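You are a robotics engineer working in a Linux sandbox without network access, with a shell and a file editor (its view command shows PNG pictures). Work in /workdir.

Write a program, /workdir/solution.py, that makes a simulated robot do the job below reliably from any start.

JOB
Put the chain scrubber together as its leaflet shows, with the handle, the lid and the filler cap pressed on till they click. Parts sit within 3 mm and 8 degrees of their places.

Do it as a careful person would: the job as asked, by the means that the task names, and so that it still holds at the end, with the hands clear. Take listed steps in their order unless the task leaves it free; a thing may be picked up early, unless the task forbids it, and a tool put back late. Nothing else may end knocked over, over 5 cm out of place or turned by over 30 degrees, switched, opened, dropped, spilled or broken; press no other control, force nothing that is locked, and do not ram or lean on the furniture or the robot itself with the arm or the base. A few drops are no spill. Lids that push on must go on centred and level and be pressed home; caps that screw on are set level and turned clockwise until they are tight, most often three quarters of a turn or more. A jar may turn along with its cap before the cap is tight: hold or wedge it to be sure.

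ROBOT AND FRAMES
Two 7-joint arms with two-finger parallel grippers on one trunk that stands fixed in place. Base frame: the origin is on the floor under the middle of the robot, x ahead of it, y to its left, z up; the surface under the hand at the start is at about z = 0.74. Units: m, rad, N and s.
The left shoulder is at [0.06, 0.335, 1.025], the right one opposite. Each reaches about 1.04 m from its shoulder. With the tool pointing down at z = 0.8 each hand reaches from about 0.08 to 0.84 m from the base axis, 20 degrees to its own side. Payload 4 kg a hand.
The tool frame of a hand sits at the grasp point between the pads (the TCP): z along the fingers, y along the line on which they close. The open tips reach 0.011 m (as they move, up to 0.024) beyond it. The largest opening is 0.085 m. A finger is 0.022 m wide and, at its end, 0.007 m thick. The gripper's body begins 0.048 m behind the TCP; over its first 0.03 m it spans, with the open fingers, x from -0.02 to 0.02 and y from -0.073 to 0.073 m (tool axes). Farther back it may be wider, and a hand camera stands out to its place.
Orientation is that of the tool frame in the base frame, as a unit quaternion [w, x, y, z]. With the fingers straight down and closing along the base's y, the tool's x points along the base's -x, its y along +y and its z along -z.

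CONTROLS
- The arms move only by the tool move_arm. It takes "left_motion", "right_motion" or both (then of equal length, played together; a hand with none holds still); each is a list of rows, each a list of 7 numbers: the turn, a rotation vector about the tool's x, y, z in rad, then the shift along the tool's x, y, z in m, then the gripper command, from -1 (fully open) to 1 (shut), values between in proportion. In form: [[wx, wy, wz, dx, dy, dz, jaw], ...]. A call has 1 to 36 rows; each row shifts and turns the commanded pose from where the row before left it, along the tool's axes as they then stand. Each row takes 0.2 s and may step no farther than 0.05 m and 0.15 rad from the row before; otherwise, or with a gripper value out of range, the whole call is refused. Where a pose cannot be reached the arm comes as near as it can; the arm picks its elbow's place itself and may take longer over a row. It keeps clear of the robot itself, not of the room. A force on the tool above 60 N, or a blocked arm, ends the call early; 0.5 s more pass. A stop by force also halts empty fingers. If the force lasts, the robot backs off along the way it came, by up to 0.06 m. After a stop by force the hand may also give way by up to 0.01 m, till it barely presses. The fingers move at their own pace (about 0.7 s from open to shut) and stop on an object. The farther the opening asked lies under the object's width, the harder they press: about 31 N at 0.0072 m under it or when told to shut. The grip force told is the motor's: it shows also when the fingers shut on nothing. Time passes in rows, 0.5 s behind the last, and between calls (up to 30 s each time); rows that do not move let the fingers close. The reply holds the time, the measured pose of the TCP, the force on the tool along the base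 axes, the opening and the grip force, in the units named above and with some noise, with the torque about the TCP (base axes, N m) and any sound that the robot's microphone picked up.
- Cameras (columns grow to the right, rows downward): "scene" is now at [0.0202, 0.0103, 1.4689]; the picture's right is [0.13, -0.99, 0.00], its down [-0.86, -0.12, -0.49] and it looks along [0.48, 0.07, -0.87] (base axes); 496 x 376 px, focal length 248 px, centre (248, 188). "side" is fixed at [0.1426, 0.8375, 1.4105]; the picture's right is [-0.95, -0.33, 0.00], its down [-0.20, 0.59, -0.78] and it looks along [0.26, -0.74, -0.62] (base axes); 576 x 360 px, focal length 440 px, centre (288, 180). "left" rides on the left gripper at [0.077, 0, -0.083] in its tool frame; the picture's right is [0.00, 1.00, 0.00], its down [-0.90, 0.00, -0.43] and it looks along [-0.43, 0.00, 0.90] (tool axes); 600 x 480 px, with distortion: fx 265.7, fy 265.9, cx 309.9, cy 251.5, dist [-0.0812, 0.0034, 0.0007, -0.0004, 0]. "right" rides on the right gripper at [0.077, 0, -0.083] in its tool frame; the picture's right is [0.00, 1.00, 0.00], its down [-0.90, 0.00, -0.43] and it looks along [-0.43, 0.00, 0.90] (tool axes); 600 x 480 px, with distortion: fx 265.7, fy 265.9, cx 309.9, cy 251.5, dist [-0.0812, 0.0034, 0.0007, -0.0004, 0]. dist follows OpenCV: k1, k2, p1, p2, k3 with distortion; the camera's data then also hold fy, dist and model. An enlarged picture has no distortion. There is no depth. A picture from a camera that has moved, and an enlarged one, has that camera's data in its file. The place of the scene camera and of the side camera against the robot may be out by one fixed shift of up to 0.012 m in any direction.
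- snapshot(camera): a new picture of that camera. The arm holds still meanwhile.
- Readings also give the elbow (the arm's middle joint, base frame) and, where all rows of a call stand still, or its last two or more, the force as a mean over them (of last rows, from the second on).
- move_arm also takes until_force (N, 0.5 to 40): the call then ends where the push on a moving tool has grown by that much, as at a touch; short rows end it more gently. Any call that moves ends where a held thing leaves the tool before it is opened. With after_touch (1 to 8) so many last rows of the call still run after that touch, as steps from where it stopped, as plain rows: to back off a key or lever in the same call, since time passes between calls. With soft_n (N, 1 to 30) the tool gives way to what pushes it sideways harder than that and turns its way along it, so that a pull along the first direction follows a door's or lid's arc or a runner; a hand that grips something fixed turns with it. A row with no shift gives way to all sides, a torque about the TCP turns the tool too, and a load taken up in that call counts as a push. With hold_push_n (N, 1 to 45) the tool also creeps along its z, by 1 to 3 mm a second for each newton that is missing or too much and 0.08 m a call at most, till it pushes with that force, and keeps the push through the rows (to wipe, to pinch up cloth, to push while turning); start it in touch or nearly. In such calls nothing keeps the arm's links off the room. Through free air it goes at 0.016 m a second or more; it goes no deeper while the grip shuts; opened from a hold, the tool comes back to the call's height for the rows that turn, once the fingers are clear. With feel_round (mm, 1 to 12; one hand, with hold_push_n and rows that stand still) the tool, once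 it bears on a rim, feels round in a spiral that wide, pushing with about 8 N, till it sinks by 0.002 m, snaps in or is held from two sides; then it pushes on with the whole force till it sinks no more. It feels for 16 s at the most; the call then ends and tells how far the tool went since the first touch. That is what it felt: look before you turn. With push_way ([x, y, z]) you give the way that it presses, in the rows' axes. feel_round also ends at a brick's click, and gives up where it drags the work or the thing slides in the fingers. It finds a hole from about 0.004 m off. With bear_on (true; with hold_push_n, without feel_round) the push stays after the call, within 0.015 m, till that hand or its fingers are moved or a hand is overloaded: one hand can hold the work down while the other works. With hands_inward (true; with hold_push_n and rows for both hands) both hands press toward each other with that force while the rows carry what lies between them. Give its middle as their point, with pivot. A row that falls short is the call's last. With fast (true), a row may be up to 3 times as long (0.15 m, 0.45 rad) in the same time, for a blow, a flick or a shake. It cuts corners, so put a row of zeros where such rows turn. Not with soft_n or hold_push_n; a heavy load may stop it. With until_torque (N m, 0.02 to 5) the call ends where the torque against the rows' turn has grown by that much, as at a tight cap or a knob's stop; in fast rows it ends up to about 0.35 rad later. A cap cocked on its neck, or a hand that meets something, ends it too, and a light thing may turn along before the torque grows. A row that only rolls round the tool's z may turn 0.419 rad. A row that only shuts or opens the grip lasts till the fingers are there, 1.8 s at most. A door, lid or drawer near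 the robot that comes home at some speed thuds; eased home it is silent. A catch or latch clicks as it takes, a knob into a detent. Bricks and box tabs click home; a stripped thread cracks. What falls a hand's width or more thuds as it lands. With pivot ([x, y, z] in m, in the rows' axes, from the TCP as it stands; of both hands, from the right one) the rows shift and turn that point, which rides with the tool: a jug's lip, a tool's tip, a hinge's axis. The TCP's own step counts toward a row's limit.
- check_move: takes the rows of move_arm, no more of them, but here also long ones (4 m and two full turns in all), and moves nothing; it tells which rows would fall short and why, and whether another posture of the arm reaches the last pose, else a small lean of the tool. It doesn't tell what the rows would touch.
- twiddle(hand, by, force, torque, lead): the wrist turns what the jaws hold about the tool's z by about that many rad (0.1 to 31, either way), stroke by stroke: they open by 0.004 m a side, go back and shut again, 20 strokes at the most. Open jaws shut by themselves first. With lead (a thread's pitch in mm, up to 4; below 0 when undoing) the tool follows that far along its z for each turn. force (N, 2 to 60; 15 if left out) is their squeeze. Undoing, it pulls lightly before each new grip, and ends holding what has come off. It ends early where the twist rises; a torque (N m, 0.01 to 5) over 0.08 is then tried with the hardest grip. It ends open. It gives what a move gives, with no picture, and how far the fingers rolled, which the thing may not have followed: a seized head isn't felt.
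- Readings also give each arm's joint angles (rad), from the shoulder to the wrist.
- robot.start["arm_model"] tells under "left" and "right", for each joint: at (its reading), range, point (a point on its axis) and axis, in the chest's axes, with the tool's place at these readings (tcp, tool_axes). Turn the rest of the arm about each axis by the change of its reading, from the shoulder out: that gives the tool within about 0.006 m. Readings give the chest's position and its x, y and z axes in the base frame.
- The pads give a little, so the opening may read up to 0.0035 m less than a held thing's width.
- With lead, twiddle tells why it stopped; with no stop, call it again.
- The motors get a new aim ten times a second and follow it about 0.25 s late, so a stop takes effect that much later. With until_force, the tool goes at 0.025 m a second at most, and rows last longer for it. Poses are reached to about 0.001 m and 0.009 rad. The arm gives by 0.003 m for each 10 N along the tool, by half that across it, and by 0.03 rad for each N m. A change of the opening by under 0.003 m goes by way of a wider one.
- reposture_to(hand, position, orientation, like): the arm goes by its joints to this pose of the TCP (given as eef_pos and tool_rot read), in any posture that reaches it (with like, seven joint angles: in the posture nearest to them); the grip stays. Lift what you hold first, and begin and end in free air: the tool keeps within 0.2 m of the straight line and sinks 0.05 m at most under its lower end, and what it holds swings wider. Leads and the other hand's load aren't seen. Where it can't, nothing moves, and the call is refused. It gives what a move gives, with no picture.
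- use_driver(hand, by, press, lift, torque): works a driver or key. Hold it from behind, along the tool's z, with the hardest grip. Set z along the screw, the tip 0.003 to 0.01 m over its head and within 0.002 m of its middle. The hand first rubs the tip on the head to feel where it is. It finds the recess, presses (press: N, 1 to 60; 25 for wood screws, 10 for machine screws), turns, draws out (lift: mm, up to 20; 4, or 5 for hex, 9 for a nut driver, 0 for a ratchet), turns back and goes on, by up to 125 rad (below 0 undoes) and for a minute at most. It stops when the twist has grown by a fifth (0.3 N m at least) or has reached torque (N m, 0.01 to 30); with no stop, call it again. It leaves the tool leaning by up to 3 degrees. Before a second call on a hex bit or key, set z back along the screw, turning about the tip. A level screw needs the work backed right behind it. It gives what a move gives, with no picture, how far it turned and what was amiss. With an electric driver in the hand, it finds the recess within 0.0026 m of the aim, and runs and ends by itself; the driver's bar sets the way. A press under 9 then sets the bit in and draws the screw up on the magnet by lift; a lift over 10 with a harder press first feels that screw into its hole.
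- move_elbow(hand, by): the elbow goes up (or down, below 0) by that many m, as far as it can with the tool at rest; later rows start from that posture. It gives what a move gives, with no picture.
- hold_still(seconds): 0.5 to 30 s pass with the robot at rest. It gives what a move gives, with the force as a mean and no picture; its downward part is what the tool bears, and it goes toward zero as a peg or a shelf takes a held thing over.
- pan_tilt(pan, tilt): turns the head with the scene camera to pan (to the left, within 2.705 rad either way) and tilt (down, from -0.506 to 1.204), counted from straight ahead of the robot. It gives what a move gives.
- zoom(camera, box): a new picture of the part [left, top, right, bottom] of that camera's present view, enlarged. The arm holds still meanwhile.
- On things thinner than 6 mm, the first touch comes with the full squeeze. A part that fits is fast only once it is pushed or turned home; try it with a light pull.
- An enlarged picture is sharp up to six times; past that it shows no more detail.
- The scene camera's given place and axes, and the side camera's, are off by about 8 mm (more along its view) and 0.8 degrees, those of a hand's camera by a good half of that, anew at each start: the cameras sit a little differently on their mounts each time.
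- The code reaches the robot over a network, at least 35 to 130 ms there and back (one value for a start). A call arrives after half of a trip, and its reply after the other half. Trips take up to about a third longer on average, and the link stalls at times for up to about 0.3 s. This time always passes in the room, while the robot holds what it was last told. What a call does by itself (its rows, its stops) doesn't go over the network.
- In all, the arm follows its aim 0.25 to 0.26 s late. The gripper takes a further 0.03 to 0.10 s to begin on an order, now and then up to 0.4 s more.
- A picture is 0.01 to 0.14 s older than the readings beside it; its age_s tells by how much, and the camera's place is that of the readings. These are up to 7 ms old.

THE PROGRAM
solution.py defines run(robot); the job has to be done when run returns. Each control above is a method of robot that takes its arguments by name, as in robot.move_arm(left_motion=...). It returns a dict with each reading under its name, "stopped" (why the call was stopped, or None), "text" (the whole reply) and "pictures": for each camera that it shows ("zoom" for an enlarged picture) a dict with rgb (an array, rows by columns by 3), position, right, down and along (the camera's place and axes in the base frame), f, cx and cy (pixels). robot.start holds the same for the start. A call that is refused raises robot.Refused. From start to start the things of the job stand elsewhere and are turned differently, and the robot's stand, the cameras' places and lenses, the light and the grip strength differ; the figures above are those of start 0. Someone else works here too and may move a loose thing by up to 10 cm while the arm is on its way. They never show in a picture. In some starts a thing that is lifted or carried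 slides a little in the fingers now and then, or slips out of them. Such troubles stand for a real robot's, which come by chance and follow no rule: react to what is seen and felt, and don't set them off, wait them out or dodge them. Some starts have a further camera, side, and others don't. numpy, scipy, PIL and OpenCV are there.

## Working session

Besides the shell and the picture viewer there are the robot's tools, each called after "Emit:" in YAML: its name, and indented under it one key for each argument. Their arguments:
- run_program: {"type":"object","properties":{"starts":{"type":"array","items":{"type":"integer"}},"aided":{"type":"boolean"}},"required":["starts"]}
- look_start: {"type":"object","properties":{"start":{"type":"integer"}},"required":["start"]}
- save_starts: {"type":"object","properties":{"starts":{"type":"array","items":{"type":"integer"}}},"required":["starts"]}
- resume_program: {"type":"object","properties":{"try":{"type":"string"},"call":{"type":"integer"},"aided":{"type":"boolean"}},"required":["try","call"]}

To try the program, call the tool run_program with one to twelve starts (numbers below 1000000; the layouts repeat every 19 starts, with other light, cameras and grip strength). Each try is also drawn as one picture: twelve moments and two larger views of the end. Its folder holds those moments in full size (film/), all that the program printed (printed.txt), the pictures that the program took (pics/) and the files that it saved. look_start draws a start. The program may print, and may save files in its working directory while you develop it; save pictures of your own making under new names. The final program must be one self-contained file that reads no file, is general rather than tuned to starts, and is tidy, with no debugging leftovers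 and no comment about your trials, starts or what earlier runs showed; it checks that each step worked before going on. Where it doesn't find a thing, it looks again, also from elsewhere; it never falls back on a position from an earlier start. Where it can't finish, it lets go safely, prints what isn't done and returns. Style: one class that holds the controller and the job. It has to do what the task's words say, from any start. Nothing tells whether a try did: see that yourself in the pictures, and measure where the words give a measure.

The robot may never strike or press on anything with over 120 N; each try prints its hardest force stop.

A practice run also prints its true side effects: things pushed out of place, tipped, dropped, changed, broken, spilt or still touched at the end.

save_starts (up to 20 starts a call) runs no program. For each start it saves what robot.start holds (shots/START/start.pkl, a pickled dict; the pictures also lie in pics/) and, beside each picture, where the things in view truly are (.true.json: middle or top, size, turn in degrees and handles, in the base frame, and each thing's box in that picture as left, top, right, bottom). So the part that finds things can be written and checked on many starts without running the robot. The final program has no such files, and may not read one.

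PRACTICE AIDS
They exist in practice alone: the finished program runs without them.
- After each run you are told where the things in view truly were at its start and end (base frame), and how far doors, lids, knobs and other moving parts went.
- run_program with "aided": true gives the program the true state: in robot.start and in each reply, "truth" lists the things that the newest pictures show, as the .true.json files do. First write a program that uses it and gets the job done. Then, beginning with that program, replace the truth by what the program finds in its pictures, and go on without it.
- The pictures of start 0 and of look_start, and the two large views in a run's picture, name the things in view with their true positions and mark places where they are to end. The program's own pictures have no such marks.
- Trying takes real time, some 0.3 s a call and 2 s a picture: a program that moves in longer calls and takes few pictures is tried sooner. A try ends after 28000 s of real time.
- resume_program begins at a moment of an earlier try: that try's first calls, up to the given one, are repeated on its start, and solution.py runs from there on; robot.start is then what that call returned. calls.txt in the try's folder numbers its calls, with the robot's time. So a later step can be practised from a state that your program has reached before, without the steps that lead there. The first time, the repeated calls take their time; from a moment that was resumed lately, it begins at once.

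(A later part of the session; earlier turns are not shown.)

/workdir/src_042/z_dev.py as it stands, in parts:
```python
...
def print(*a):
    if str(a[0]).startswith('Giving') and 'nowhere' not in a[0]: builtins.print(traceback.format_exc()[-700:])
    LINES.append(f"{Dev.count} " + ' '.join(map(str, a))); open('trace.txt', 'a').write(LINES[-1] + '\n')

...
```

View /workdir/v/a.png

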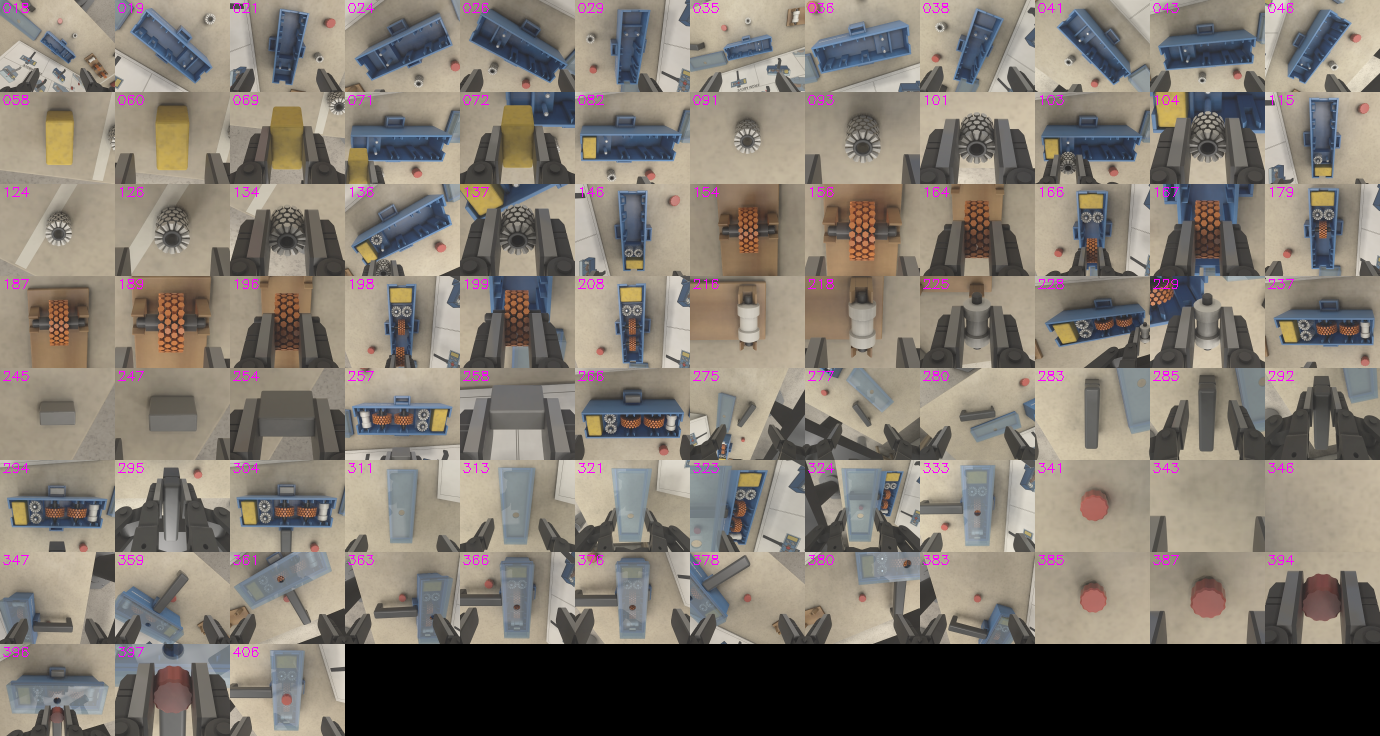

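```bash
cd /workdir && cmp solution.py final_042.py && echo same && wc -l solution.py && grep -n "open(\|pickle\|truth\|imwrite\|\.save(" solution.py | head; python3 -c "print([ (s, s%19) for s in range(760012,760024)])"
```

```text
same
1558 solution.py
[(760012, 12), (760013, 13), (760014, 14), (760015, 15), (760016, 16), (760017, 17), (760018, 18), (760019, 0), (760020, 1), (760021, 2), (760022, 3), (760023, 4)]
```

Emit:
run_program:
  starts: [760012,760013,760014,760015,760016,760017,760018,760019,760020,760021,760022,760023]

```text
start 760012: the program ran to its end; ended at 583 s after 332 calls; force stops 0; side effects: none; picture: runs/043_start760012/film.png
truly, at the start (base frame, m): scrubber body middle [0.371, 0.023, 0.766], turned -174.0 degrees; brush wheel middle [0.373, 0.245, 0.765], turned -61.0 degrees; brush wheel middle [0.406, 0.186, 0.765], turned -61.0 degrees; guide roller middle [0.434, 0.135, 0.765], turned -61.0 degrees; side brush middle [0.39, 0.337, 0.75], turned -112.0 degrees; side brush middle [0.296, 0.404, 0.75], turned 91.0 degrees; wiper pad middle [0.563, 0.307, 0.754], turned -7.0 degrees; swarf magnet middle [0.312, 0.139, 0.751], turned 97.0 degrees; scrubber handle middle [0.348, -0.194, 0.76], turned 57.0 degrees; scrubber lid middle [0.366, -0.088, 0.751], turned 179.0 degrees; filler cap middle [0.273, -0.176, 0.748], turned 38.0 degrees; brush stand middle [0.402, 0.193, 0.754], turned -61.0 degrees; leaflet middle [0.596, 0.061, 0.873], turned -90.0 degrees; scrap tray middle [0.383, 0.565, 0.754], turned -90.0 degrees
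truly, at the end (base frame, m): scrubber body middle [0.372, 0.026, 0.766], turned 180.0 degrees; brush wheel middle [0.375, 0.029, 0.771], turned 1.0 degrees; brush wheel middle [0.338, 0.029, 0.771], turned -1.0 degrees; guide roller middle [0.31, 0.029, 0.778], turned 180.0 degrees; side brush middle [0.407, 0.019, 0.776], turned -163.0 degrees; side brush middle [0.407, 0.038, 0.776], turned 38.0 degrees; wiper pad middle [0.433, 0.03, 0.776], turned 180.0 degrees; swarf magnet middle [0.373, -0.004, 0.755], turned 0.0 degrees; scrubber handle middle [0.373, 0.105, 0.773], turned 180.0 degrees; scrubber lid middle [0.373, 0.029, 0.798], turned 180.0 degrees; filler cap middle [0.373, 0.028, 0.813], turned 36.0 degrees; scrap tray middle [0.383, 0.565, 0.754], turned -90.0 degrees; new gear middle [0.433, 0.655, 0.746], turned -90.0 degrees; leaflet middle [0.594, 0.77, 0.873], turned -90.0 degrees
The chain scrubber is assembled.

start 760013: the program ran to its end; ended at 582 s after 341 calls; force stops 0; side effects: none; picture: runs/043_start760013/film.png
truly, at the start (base frame, m): scrubber body middle [0.427, 0.116, 0.766], turned -99.0 degrees; brush wheel middle [0.444, 0.354, 0.765], turned -92.0 degrees; brush wheel middle [0.443, 0.286, 0.765], turned -92.0 degrees; guide roller middle [0.441, 0.228, 0.765], turned -92.0 degrees; side brush middle [0.572, 0.378, 0.75], turned 174.0 degrees; side brush middle [0.341, 0.054, 0.75], turned -115.0 degrees; wiper pad middle [0.418, 0.414, 0.754], turned 13.0 degrees; swarf magnet middle [0.344, 0.375, 0.751], turned 42.0 degrees; scrubber handle middle [0.419, -0.251, 0.76], turned -94.0 degrees; scrubber lid middle [0.412, -0.086, 0.751], turned -47.0 degrees; filler cap middle [0.337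, -0.2, 0.748], turned -43.0 degrees; leaflet middle [0.593, 0.77, 0.873], turned -90.0 degrees; new gear middle [0.433, 0.655, 0.746], turned -90.0 degrees; scrap tray middle [0.383, 0.565, 0.754], turned -90.0 degrees; leaflet middle [0.596, 0.099, 0.873], turned -90.0 degrees; brush stand middle [0.443, 0.295, 0.754], turned -92.0 degrees
truly, at the end (base frame, m): scrubber body middle [0.429, 0.116, 0.766], turned -97.0 degrees; brush wheel middle [0.422, 0.081, 0.771], turned -97.0 degrees; brush wheel middle [0.427, 0.119, 0.771], turned -97.0 degrees; guide roller middle [0.418, 0.054, 0.778], turned -97.0 degrees; side brush middle [0.42, 0.151, 0.776], turned 133.0 degrees; side brush middle [0.44, 0.149, 0.776], turned -92.0 degrees; wiper pad middle [0.432, 0.175, 0.776], turned -97.0 degrees; swarf magnet middle [0.458, 0.112, 0.755], turned -97.0 degrees; scrubber handle middle [0.351, 0.125, 0.773], turned -97.0 degrees; scrubber lid middle [0.426, 0.116, 0.798], turned -97.0 degrees; filler cap middle [0.426, 0.116, 0.812], turned -20.0 degrees; scrap tray middle [0.383, 0.565, 0.754], turned -90.0 degrees; new gear middle [0.433, 0.655, 0.746], turned -90.0 degrees; leaflet middle [0.593, 0.77, 0.873], turned -90.0 degrees
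The chain scrubber is assembled.

start 760014: the program ran to its end; ended at 759 s after 415 calls; force stops 0; side effects: none; picture: runs/043_start760014/film.png
truly, at the start (base frame, m): scrubber body middle [0.395, 0.005, 0.766], turned -18.0 degrees; brush wheel middle [0.413, 0.274, 0.765], turned -113.0 degrees; brush wheel middle [0.386, 0.211, 0.765], turned -113.0 degrees; guide roller middle [0.363, 0.158, 0.765], turned -113.0 degrees; side brush middle [0.383, -0.121, 0.75], turned -72.0 degrees; side brush middle [0.544, 0.326, 0.75], turned 160.0 degrees; wiper pad middle [0.43, 0.371, 0.754], turned -176.0 degrees; swarf magnet middle [0.498, 0.354, 0.751], turned -101.0 degrees; scrubber handle middle [0.366, -0.297, 0.76], turned 113.0 degrees; scrubber lid middle [0.388, -0.197, 0.751], turned 162.0 degrees; filler cap middle [0.359, 0.09, 0.748], turned 93.0 degrees; brush stand middle [0.389, 0.219, 0.754], turned -113.0 degrees; leaflet middle [0.594, 0.05, 0.873], turned -90.0 degrees; scrap tray middle [0.383, 0.515, 0.754], turned -90.0 degrees; new gear middle [0.433, 0.605, 0.746], turned -90.0 degrees
truly, at the end (base frame, m): scrubber body middle [0.395, 0.005, 0.766], turned -18.0 degrees; brush wheel middle [0.427, -0.008, 0.771], turned 163.0 degrees; brush wheel middle [0.391, 0.003, 0.771], turned 162.0 degrees; guide roller middle [0.453, -0.016, 0.778], turned 163.0 degrees; side brush middle [0.357, 0.004, 0.776], turned -70.0 degrees; side brush middle [0.364, 0.023, 0.776], turned 112.0 degrees; wiper pad middle [0.337, 0.022, 0.776], turned 163.0 degrees; swarf magnet middle [0.403, 0.034, 0.755], turned 163.0 degrees; scrubber handle middle [0.37, -0.07, 0.773], turned -18.0 degrees; scrubber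 lid middle [0.394, 0.003, 0.798], turned 162.0 degrees; filler cap middle [0.394, 0.003, 0.812], turned 75.0 degrees; new gear middle [0.433, 0.605, 0.746], turned -90.0 degrees; scrap tray middle [0.383, 0.515, 0.754], turned -90.0 degrees; leaflet middle [0.594, 0.72, 0.873], turned -90.0 degrees
Trouble: the left hand did not arrive (stopped in row 6 (left hand): the held thing left the tool; the commanded pose is now the measured one).
The chain scrubber is assembled.

start 760015: the program ran to its end; ended at 559 s after 330 calls; force stops 0; side effects: none; picture: runs/043_start760015/film.png
truly, at the start (base frame, m): scrubber body middle [0.36, 0.103, 0.766], turned 65.0 degrees; brush wheel middle [0.442, 0.376, 0.765], turned -87.0 degrees; brush wheel middle [0.446, 0.308, 0.765], turned -87.0 degrees; guide roller middle [0.449, 0.25, 0.765], turned -87.0 degrees; side brush middle [0.337, 0.314, 0.75], turned 44.0 degrees; side brush middle [0.343, 0.477, 0.75], turned -22.0 degrees; wiper pad middle [0.374, 0.371, 0.754], turned -61.0 degrees; swarf magnet middle [0.389, 0.424, 0.751], turned 4.0 degrees; scrubber handle middle [0.306, -0.137, 0.76], turned -177.0 degrees; scrubber lid middle [0.443, -0.097, 0.751], turned -76.0 degrees; filler cap middle [0.351, -0.04, 0.748], turned -68.0 degrees; leaflet middle [0.6, 0.055, 0.873], turned -90.0 degrees; brush stand middle [0.445, 0.316, 0.754], turned -87.0 degrees; scrap tray middle [0.383, 0.565, 0.754], turned -90.0 degrees; new gear middle [0.433, 0.655, 0.746], turned -90.0 degrees
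truly, at the end (base frame, m): scrubber body middle [0.363, 0.107, 0.766], turned 65.0 degrees; brush wheel middle [0.38, 0.137, 0.771], turned -115.0 degrees; brush wheel middle [0.364, 0.103, 0.771], turned -115.0 degrees; guide roller middle [0.392, 0.162, 0.778], turned -115.0 degrees; side brush middle [0.359, 0.07, 0.776], turned 24.0 degrees; side brush middle [0.341, 0.079, 0.776], turned -66.0 degrees; wiper pad middle [0.338, 0.052, 0.776], turned -116.0 degrees; swarf magnet middle [0.336, 0.12, 0.755], turned 64.0 degrees; scrubber handle middle [0.434, 0.074, 0.773], turned 65.0 degrees; scrubber lid middle [0.365, 0.106, 0.798], turned -115.0 degrees; filler cap middle [0.365, 0.106, 0.812], turned -62.0 degrees; scrap tray middle [0.383, 0.565, 0.754], turned -90.0 degrees; new gear middle [0.433, 0.655, 0.746], turned -90.0 degrees; leaflet middle [0.594, 0.77, 0.873], turned -90.0 degrees; brush stand middle [0.445, 0.316, 0.754], turned -87.0 degrees
The chain scrubber is assembled.

start 760016: the program ran to its end; ended at 564 s after 330 calls; force stops 0; side effects: none; picture: runs/043_start760016/film.png
truly, at the start (base frame, m): scrubber body middle [0.403, -0.039, 0.766], turned 169.0 degrees; brush wheel middle [0.488, 0.317, 0.765], turned -90.0 degrees; brush wheel middle [0.488, 0.249, 0.765], turned -90.0 degrees; guide roller middle [0.488, 0.191, 0.765], turned -90.0 degrees; side brush middle [0.426, 0.069, 0.75], turned 85.0 degrees; side brush middle [0.34, 0.411, 0.75], turned 42.0 degrees; wiper pad middle [0.592, 0.344, 0.754], turned -98.0 degrees; swarf magnet middle [0.443, 0.371, 0.751], turned -64.0 degrees; scrubber handle middle [0.644, -0.261, 0.76], turned 142.0 degrees; scrubber lid middle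 [0.426, -0.257, 0.751], turned 162.0 degrees; filler cap middle [0.498, 0.088, 0.748], turned 154.0 degrees; brush stand middle [0.488, 0.257, 0.754], turned -90.0 degrees; scrap tray middle [0.433, 0.515, 0.754], turned -90.0 degrees; leaflet middle [0.636, 0.059, 0.873], turned -87.0 degrees; new gear middle [0.483, 0.605, 0.746], turned -90.0 degrees; leaflet middle [0.643, 0.72, 0.873], turned -90.0 degrees
truly, at the end (base frame, m): scrubber body middle [0.402, -0.035, 0.766], turned 170.0 degrees; brush wheel middle [0.405, -0.033, 0.771], turned 170.0 degrees; brush wheel middle [0.368, -0.026, 0.771], turned 170.0 degrees; guide roller middle [0.341, -0.022, 0.778], turned 170.0 degrees; side brush middle [0.435, -0.048, 0.776], turned 81.0 degrees; side brush middle [0.438, -0.029, 0.776], turned -17.0 degrees; wiper pad middle [0.462, -0.043, 0.776], turned 168.0 degrees; swarf magnet middle [0.397, -0.064, 0.755], turned 170.0 degrees; scrubber handle middle [0.415, 0.043, 0.773], turned 170.0 degrees; scrubber lid middle [0.402, -0.032, 0.798], turned 170.0 degrees; filler cap middle [0.402, -0.032, 0.812], turned 150.0 degrees; new gear middle [0.483, 0.605, 0.746], turned -90.0 degrees; scrap tray middle [0.433, 0.515, 0.754], turned -90.0 degrees; leaflet middle [0.643, 0.72, 0.873], turned -90.0 degrees
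The chain scrubber is assembled.

start 760017: the program ran to its end; ended at 538 s after 328 calls; force stops 0; side effects: none; picture: runs/043_start760017/film.png
truly, at the start (base frame, m): scrubber body middle [0.4, 0.117, 0.766], turned -95.0 degrees; brush wheel middle [0.448, 0.362, 0.765], turned -91.0 degrees; brush wheel middle [0.448, 0.294, 0.765], turned -91.0 degrees; guide roller middle [0.447, 0.236, 0.765], turned -91.0 degrees; side brush middle [0.514, 0.195, 0.75], turned 164.0 degrees; side brush middle [0.362, 0.232, 0.75], turned -31.0 degrees; wiper pad middle [0.645, 0.361, 0.754], turned 169.0 degrees; swarf magnet middle [0.61, 0.407, 0.751], turned -151.0 degrees; scrubber handle middle [0.504, -0.229, 0.76], turned 98.0 degrees; scrubber lid middle [0.437, -0.086, 0.751], turned 79.0 degrees; filler cap middle [0.411, -0.203, 0.748], turned 49.0 degrees; leaflet middle [0.646, 0.09, 0.873], turned -92.0 degrees; brush stand middle [0.448, 0.302, 0.754], turned -91.0 degrees; scrap tray middle [0.433, 0.565, 0.754], turned -90.0 degrees; new gear middle [0.483, 0.655, 0.746], turned -90.0 degrees
truly, at the end (base frame, m): scrubber body middle [0.401, 0.119, 0.766], turned -95.0 degrees; brush wheel middle [0.396, 0.085, 0.771], turned -95.0 degrees; brush wheel middle [0.399, 0.122, 0.771], turned -95.0 degrees; guide roller middle [0.393, 0.057, 0.778], turned -95.0 degrees; side brush middle [0.392, 0.156, 0.776], turned 154.0 degrees; side brush middle [0.412, 0.154, 0.776], turned -29.0 degrees; wiper pad middle [0.405, 0.18, 0.776], turned 84.0 degrees; swarf magnet middle [0.432, 0.116, 0.755], turned 85.0 degrees; scrubber handle middle [0.323, 0.126, 0.773], turned -95.0 degrees; scrubber lid middle [0.399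, 0.12, 0.798], turned 85.0 degrees; filler cap middle [0.399, 0.12, 0.812], turned 75.0 degrees; scrap tray middle [0.433, 0.565, 0.754], turned -90.0 degrees; new gear middle [0.483, 0.655, 0.746], turned -90.0 degrees; leaflet middle [0.643, 0.77, 0.873], turned -90.0 degrees; brush stand middle [0.447, 0.302, 0.754], turned -91.0 degrees
The chain scrubber is assembled.

start 760018: the program ran to its end; ended at 605 s after 355 calls; force stops 0; side effects: none; picture: runs/043_start760018/film.png
truly, at the start (base frame, m): scrubber body middle [0.353, -0.179, 0.766], turned 104.0 degrees; brush wheel middle [0.346, 0.208, 0.765], turned -80.0 degrees; brush wheel middle [0.358, 0.141, 0.765], turned -80.0 degrees; guide roller middle [0.368, 0.084, 0.765], turned -80.0 degrees; side brush middle [0.42, 0.354, 0.75], turned -12.0 degrees; side brush middle [0.239, -0.036, 0.75], turned -110.0 degrees; wiper pad middle [0.299, -0.044, 0.754], turned -117.0 degrees; swarf magnet middle [0.282, 0.057, 0.751], turned -165.0 degrees; scrubber handle middle [0.303, -0.379, 0.76], turned -177.0 degrees; scrubber lid middle [0.452, -0.366, 0.751], turned -48.0 degrees; filler cap middle [0.252, -0.241, 0.748], turned 19.0 degrees; leaflet middle [0.537, -0.007, 0.873], turned -89.0 degrees; brush stand middle [0.356, 0.15, 0.754], turned -80.0 degrees
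truly, at the end (base frame, m): scrubber body middle [0.315, -0.142, 0.766], turned 127.0 degrees; brush wheel middle [0.318, -0.142, 0.771], turned -53.0 degrees; brush wheel middle [0.296, -0.113, 0.771], turned -52.0 degrees; guide roller middle [0.279, -0.091, 0.778], turned -52.0 degrees; side brush middle [0.346, -0.162, 0.776], turned -72.0 degrees; side brush middle [0.33, -0.174, 0.776], turned -126.0 degrees; wiper pad middle [0.354, -0.188, 0.776], turned -52.0 degrees; swarf magnet middle [0.291, -0.161, 0.755], turned 127.0 degrees; scrubber handle middle [0.377, -0.094, 0.773], turned 128.0 degrees; scrubber lid middle [0.317, -0.14, 0.798], turned -53.0 degrees; filler cap middle [0.317, -0.14, 0.812], turned 26.0 degrees; leaflet middle [0.543, 0.62, 0.873], turned -90.0 degrees; new gear middle [0.383, 0.505, 0.746], turned -90.0 degrees; scrap tray middle [0.333, 0.415, 0.754], turned -90.0 degrees
The chain scrubber is assembled.

start 760019: the program ran to its end; ended at 826 s after 443 calls; force stops 0; side effects: none; picture: runs/043_start760019/film.png
truly, at the start (base frame, m): scrubber body middle [0.356, 0.031, 0.766], turned 180.0 degrees; brush wheel middle [0.436, 0.358, 0.765], turned -94.0 degrees; brush wheel middle [0.431, 0.29, 0.765], turned -94.0 degrees; guide roller middle [0.427, 0.232, 0.765], turned -94.0 degrees; side brush middle [0.402, 0.467, 0.75], turned 173.0 degrees; side brush middle [0.445, 0.107, 0.75], turned -120.0 degrees; wiper pad middle [0.397, 0.175, 0.754], turned 22.0 degrees; swarf magnet middle [0.321, 0.39, 0.751], turned -164.0 degrees; scrubber handle middle [0.321, -0.236, 0.76], turned -143.0 degrees; scrubber lid middle [0.383, -0.108, 0.751], turned 27.0 degrees; filler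 cap middle [0.447, 0.151, 0.748], turned 0.0 degrees; scrap tray middle [0.383, 0.565, 0.754], turned -90.0 degrees; new gear middle [0.433, 0.655, 0.746], turned -90.0 degrees; leaflet middle [0.593, 0.77, 0.873], turned -90.0 degrees; leaflet middle [0.597, 0.118, 0.873], turned -89.0 degrees; brush stand middle [0.432, 0.298, 0.754], turned -94.0 degrees
truly, at the end (base frame, m): scrubber body middle [0.355, 0.031, 0.766], turned 179.0 degrees; brush wheel middle [0.32, 0.034, 0.771], turned 179.0 degrees; brush wheel middle [0.358, 0.034, 0.771], turned 179.0 degrees; guide roller middle [0.293, 0.035, 0.778], turned 179.0 degrees; side brush middle [0.39, 0.042, 0.776], turned 102.0 degrees; side brush middle [0.389, 0.023, 0.776], turned -128.0 degrees; wiper pad middle [0.415, 0.032, 0.776], turned -1.0 degrees; swarf magnet middle [0.354, 0.001, 0.755], turned 178.0 degrees; scrubber handle middle [0.357, 0.11, 0.773], turned 179.0 degrees; scrubber lid middle [0.355, 0.034, 0.798], turned -1.0 degrees; filler cap middle [0.355, 0.033, 0.813], turned -30.0 degrees; scrap tray middle [0.383, 0.565, 0.754], turned -90.0 degrees; new gear middle [0.433, 0.655, 0.746], turned -90.0 degrees; leaflet middle [0.593, 0.77, 0.873], turned -90.0 degrees; brush stand middle [0.432, 0.298, 0.754], turned -94.0 degrees
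Trouble: the pad does not go home.
The chain scrubber is assembled.

start 760020: the program ran to its end; ended at 540 s after 329 calls; force stops 0; side effects: none; picture: runs/043_start760020/film.png
truly, at the start (base frame, m): scrubber body middle [0.402, -0.041, 0.766], turned 7.0 degrees; brush wheel middle [0.493, 0.279, 0.765], turned -89.0 degrees; brush wheel middle [0.495, 0.211, 0.765], turned -89.0 degrees; guide roller middle [0.496, 0.153, 0.765], turned -89.0 degrees; side brush middle [0.35, 0.298, 0.75], turned 120.0 degrees; side brush middle [0.369, 0.155, 0.75], turned -141.0 degrees; wiper pad middle [0.438, 0.404, 0.754], turned -147.0 degrees; swarf magnet middle [0.408, 0.132, 0.751], turned -92.0 degrees; scrubber handle middle [0.423, -0.224, 0.76], turned -108.0 degrees; scrubber lid middle [0.59, -0.211, 0.751], turned 160.0 degrees; filler cap middle [0.436, 0.255, 0.748], turned 99.0 degrees; scrap tray middle [0.433, 0.515, 0.754], turned -90.0 degrees; brush stand middle [0.494, 0.219, 0.754], turned -89.0 degrees; new gear middle [0.483, 0.605, 0.746], turned -90.0 degrees; leaflet middle [0.642, 0.088, 0.873], turned -88.0 degrees; leaflet middle [0.644, 0.72, 0.873], turned -90.0 degrees
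truly, at the end (base frame, m): scrubber body middle [0.402, -0.04, 0.766], turned 6.0 degrees; brush wheel middle [0.399, -0.043, 0.771], turned -174.0 degrees; brush wheel middle [0.436, -0.039, 0.771], turned -174.0 degrees; guide roller middle [0.463, -0.036, 0.778], turned -174.0 degrees; side brush middle [0.368, -0.056, 0.776], turned 76.0 degrees; side brush middle [0.366, -0.036, 0.776], turned -175.0 degrees; wiper pad middle [0.341, -0.048, 0.776], turned -175.0 degrees; swarf magnet middle [0.399, -0.01, 0.755], turned -174.0 degrees; scrubber handle middle [0.41, -0.118, 0.773], turned 6.0 degrees; scrubber lid middle [0.402, -0.042, 0.798], turned -174.0 degrees; filler cap middle [0.402, -0.042, 0.812], turned 74.0 degrees; new gear middle [0.483, 0.605, 0.746], turned -90.0 degrees; scrap tray middle [0.433, 0.515, 0.754], turned -90.0 degrees; leaflet middle [0.644, 0.72, 0.873], turned -90.0 degrees
The chain scrubber is assembled.

start 760021: the program ran to its end; ended at 641 s after 349 calls; force stops 0; side effects: none; picture: runs/043_start760021/film.png
truly, at the start (base frame, m): scrubber body middle [0.415, 0.078, 0.766], turned -70.0 degrees; brush wheel middle [0.456, 0.351, 0.765], turned -93.0 degrees; brush wheel middle [0.453, 0.283, 0.765], turned -93.0 degrees; guide roller middle [0.45, 0.225, 0.765], turned -93.0 degrees; side brush middle [0.341, 0.296, 0.75], turned -125.0 degrees; side brush middle [0.362, -0.061, 0.75], turned 166.0 degrees; wiper pad middle [0.37, 0.228, 0.754], turned -115.0 degrees; swarf magnet middle [0.53, 0.299, 0.751], turned 96.0 degrees; scrubber handle middle [0.531, -0.277, 0.76], turned -150.0 degrees; scrubber lid middle [0.43, -0.14, 0.751], turned -83.0 degrees; filler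 cap middle [0.32, -0.164, 0.748], turned -38.0 degrees; brush stand middle [0.453, 0.292, 0.754], turned -93.0 degrees; leaflet middle [0.596, 0.036, 0.873], turned -89.0 degrees; scrap tray middle [0.383, 0.515, 0.754], turned -90.0 degrees; new gear middle [0.433, 0.605, 0.746], turned -90.0 degrees; leaflet middle [0.594, 0.72, 0.873], turned -90.0 degrees
truly, at the end (base frame, m): scrubber body middle [0.417, 0.081, 0.766], turned -69.0 degrees; brush wheel middle [0.427, 0.048, 0.771], turned -70.0 degrees; brush wheel middle [0.413, 0.083, 0.771], turned -68.0 degrees; guide roller middle [0.437, 0.022, 0.778], turned -69.0 degrees; side brush middle [0.392, 0.109, 0.776], turned -165.0 degrees; side brush middle [0.411, 0.117, 0.776], turned -169.0 degrees; wiper pad middle [0.392, 0.136, 0.776], turned -69.0 degrees; swarf magnet middle [0.445, 0.093, 0.755], turned -69.0 degrees; scrubber handle middle [0.343, 0.053, 0.773], turned -69.0 degrees; scrubber lid middle [0.414, 0.081, 0.799], turned -69.0 degrees; filler cap middle [0.414, 0.081, 0.814], turned -18.0 degrees; new gear middle [0.433, 0.605, 0.746], turned -90.0 degrees; scrap tray middle [0.383, 0.515, 0.754], turned -90.0 degrees; leaflet middle [0.594, 0.72, 0.873], turned -90.0 degrees
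The chain scrubber is assembled.

start 760022: the program ran to its end; ended at 585 s after 336 calls; force stops 0; side effects: none; picture: runs/043_start760022/film.png
truly, at the start (base frame, m): scrubber body middle [0.285, -0.088, 0.766], turned -34.0 degrees; brush wheel middle [0.37, 0.205, 0.765], turned -80.0 degrees; brush wheel middle [0.382, 0.138, 0.765], turned -80.0 degrees; guide roller middle [0.392, 0.081, 0.765], turned -80.0 degrees; side brush middle [0.23, 0.103, 0.75], turned -7.0 degrees; side brush middle [0.406, -0.042, 0.75], turned 111.0 degrees; wiper pad middle [0.316, 0.029, 0.754], turned 70.0 degrees; swarf magnet middle [0.45, 0.274, 0.751], turned -54.0 degrees; scrubber handle middle [0.3, -0.387, 0.76], turned -137.0 degrees; scrubber lid middle [0.39, -0.284, 0.751], turned 93.0 degrees; filler cap middle [0.402, -0.096, 0.748], turned 148.0 degrees; leaflet middle [0.542, -0.054, 0.873], turned -91.0 degrees; brush stand middle [0.38, 0.147, 0.754], turned -80.0 degrees; scrap tray middle [0.333, 0.415, 0.754], turned -90.0 degrees
truly, at the end (base frame, m): scrubber body middle [0.285, -0.085, 0.766], turned -33.0 degrees; brush wheel middle [0.282, -0.086, 0.771], turned -33.0 degrees; brush wheel middle [0.313, -0.106, 0.771], turned -33.0 degrees; guide roller middle [0.335, -0.121, 0.778], turned -33.0 degrees; side brush middle [0.26, -0.06, 0.776], turned -12.0 degrees; side brush middle [0.249, -0.076, 0.776], turned 100.0 degrees; wiper pad middle [0.235, -0.054, 0.776], turned 147.0 degrees; swarf magnet middle [0.302, -0.06, 0.755], turned -33.0 degrees; scrubber handle middle [0.242, -0.151, 0.773], turned -33.0 degrees; scrubber lid middle [0.284, -0.087, 0.798], turned 147.0 degrees; filler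 cap middle [0.284, -0.087, 0.812], turned 144.0 degrees; leaflet middle [0.543, 0.62, 0.873], turned -90.0 degrees; new gear middle [0.383, 0.505, 0.746], turned -90.0 degrees; scrap tray middle [0.333, 0.415, 0.754], turned -90.0 degrees
The chain scrubber is assembled.

start 760023: the program ran to its end; ended at 560 s after 330 calls; force stops 0; side effects: none; picture: runs/043_start760023/film.png
truly, at the start (base frame, m): scrubber body middle [0.47, 0.11, 0.766], turned -94.0 degrees; brush wheel middle [0.445, 0.394, 0.765], turned -101.0 degrees; brush wheel middle [0.433, 0.327, 0.765], turned -101.0 degrees; guide roller middle [0.422, 0.27, 0.765], turned -101.0 degrees; side brush middle [0.389, 0.134, 0.75], turned 129.0 degrees; side brush middle [0.352, 0.462, 0.75], turned 83.0 degrees; wiper pad middle [0.348, 0.512, 0.754], turned -83.0 degrees; swarf magnet middle [0.333, 0.355, 0.751], turned 25.0 degrees; scrubber handle middle [0.399, -0.091, 0.76], turned -21.0 degrees; scrubber lid middle [0.478, -0.069, 0.751], turned -95.0 degrees; filler cap middle [0.385, 0.054, 0.748], turned -140.0 degrees; brush stand middle [0.434, 0.336, 0.754], turned -101.0 degrees; leaflet middle [0.639, 0.166, 0.873], turned -87.0 degrees; scrap tray middle [0.433, 0.565, 0.754], turned -90.0 degrees; new gear middle [0.483, 0.655, 0.746], turned -90.0 degrees
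truly, at the end (base frame, m): scrubber body middle [0.468, 0.115, 0.766], turned -94.0 degrees; brush wheel middle [0.463, 0.079, 0.771], turned -94.0 degrees; brush wheel middle [0.466, 0.117, 0.771], turned -94.0 degrees; guide roller middle [0.461, 0.053, 0.778], turned -94.0 degrees; side brush middle [0.458, 0.15, 0.776], turned 127.0 degrees; side brush middle [0.478, 0.148, 0.776], turned 42.0 degrees; wiper pad middle [0.471, 0.175, 0.776], turned -94.0 degrees; swarf magnet middle [0.498, 0.112, 0.755], turned -94.0 degrees; scrubber handle middle [0.389, 0.121, 0.773], turned -94.0 degrees; scrubber lid middle [0.465, 0.115, 0.798], turned -94.0 degrees; filler cap middle [0.465, 0.115, 0.812], turned -144.0 degrees; scrap tray middle [0.433, 0.565, 0.754], turned -90.0 degrees; new gear middle [0.483, 0.655, 0.746], turned -90.0 degrees; leaflet middle [0.643, 0.77, 0.873], turned -90.0 degrees; brush stand middle [0.434, 0.336, 0.754], turned -101.0 degrees
The chain scrubber is assembled.
```

```bash
cd /workdir && ls; ls runs/043_start760021 | head -20; cat runs/043_start760021/printed.txt | head -40; tail -90 runs/043_start760021/calls.txt | cut -c1-260
```

```text
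ba.py
boards.pkl
brief.sh
cal11.pkl
cal11r.pkl
dev.py
ed.py
exlib.py
final_037.py
final_042.py
mk.sh
mkfinal.sh
mont.py
pics
pv.py
rect.py
runs
shots
show.sh
solution.py
src
src_021
src_025
src_029
src_030
src_035
src_037
src_042
st.py
start0
sv.py
t1.py
t10.py
t11.py
t12.py
t13.py
t14.py
t15.py
t16.py
t17.py
t18.py
t2.py
t20.py
t21.py
t3.py
t4.py
t5.py
t6.py
t7.py
t8.py
t9.py
tr.sh
v
x1.py
x10.py
x2.py
x3.py
x4.py
x5.py
x6.py
x7.py
x8.py
x9.py
calls.txt
film
film.png
pics
printed.txt
solution.py
The chain scrubber is assembled.
260 474.1 s move_arm
261 474.2 s zoom
262 479.1 s move_arm
263 479.3 s zoom
264 501.1 s move_arm
265 501.3 s zoom
266 504.7 s move_arm
267 504.9 s zoom
268 506.2 s move_arm
269 508.1 s move_arm
270 509.3 s move_arm
271 510.4 s move_arm
272 512.1 s move_arm
273 514.0 s move_arm
274 514.1 s zoom
275 517.9 s move_arm
276 518.1 s zoom
277 518.3 s zoom
278 519.9 s move_arm
279 521.7 s move_arm
280 523.1 s move_arm
281 527.1 s move_arm
282 528.1 s move_arm
283 529.4 s move_arm
284 531.2 s move_arm
285 531.4 s zoom
286 533.2 s move_arm
287 534.7 s move_arm
288 537.4 s move_arm
289 539.0 s move_arm
290 540.4 s move_arm
291 544.7 s move_arm
292 544.9 s zoom
293 548.3 s move_arm
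294 548.4 s zoom
295 549.8 s move_arm
296 551.6 s move_arm
297 552.7 s move_arm
298 553.5 s move_arm
299 555.1 s move_arm
300 557.0 s move_arm
301 557.2 s zoom
302 560.1 s move_arm
303 560.3 s zoom
304 560.5 s zoom
305 562.4 s move_arm
306 564.1 s move_arm
307 565.5 s move_arm
308 567.7 s move_arm
309 570.1 s move_arm
310 571.1 s move_arm
311 572.4 s move_arm
312 574.3 s move_arm
313 574.4 s zoom
314 576.1 s move_arm
315 577.5 s move_arm
316 579.2 s move_arm
317 580.7 s move_arm
318 582.1 s move_arm
319 594.7 s move_arm
320 594.8 s zoom
321 598.2 s move_arm
322 598.4 s zoom
323 599.7 s move_arm
324 601.6 s move_arm
325 602.8 s move_arm
326 603.7 s move_arm
327 604.8 s move_arm
328 606.6 s move_arm
329 606.8 s zoom
330 610.5 s move_arm
331 610.7 s zoom
332 610.9 s zoom
333 612.2 s move_arm
334 614.1 s move_arm
335 615.5 s move_arm
336 617.0 s move_arm
337 618.0 s move_arm
338 619.3 s move_arm
339 622.6 s move_arm
340 622.7 s zoom
341 624.4 s move_arm
342 625.6 s move_arm
343 627.3 s move_arm
344 628.7 s move_arm
345 630.2 s move_arm
346 631.3 s move_arm
347 632.5 s move_arm
348 638.0 s move_arm
349 640.7 s reposture_to
```

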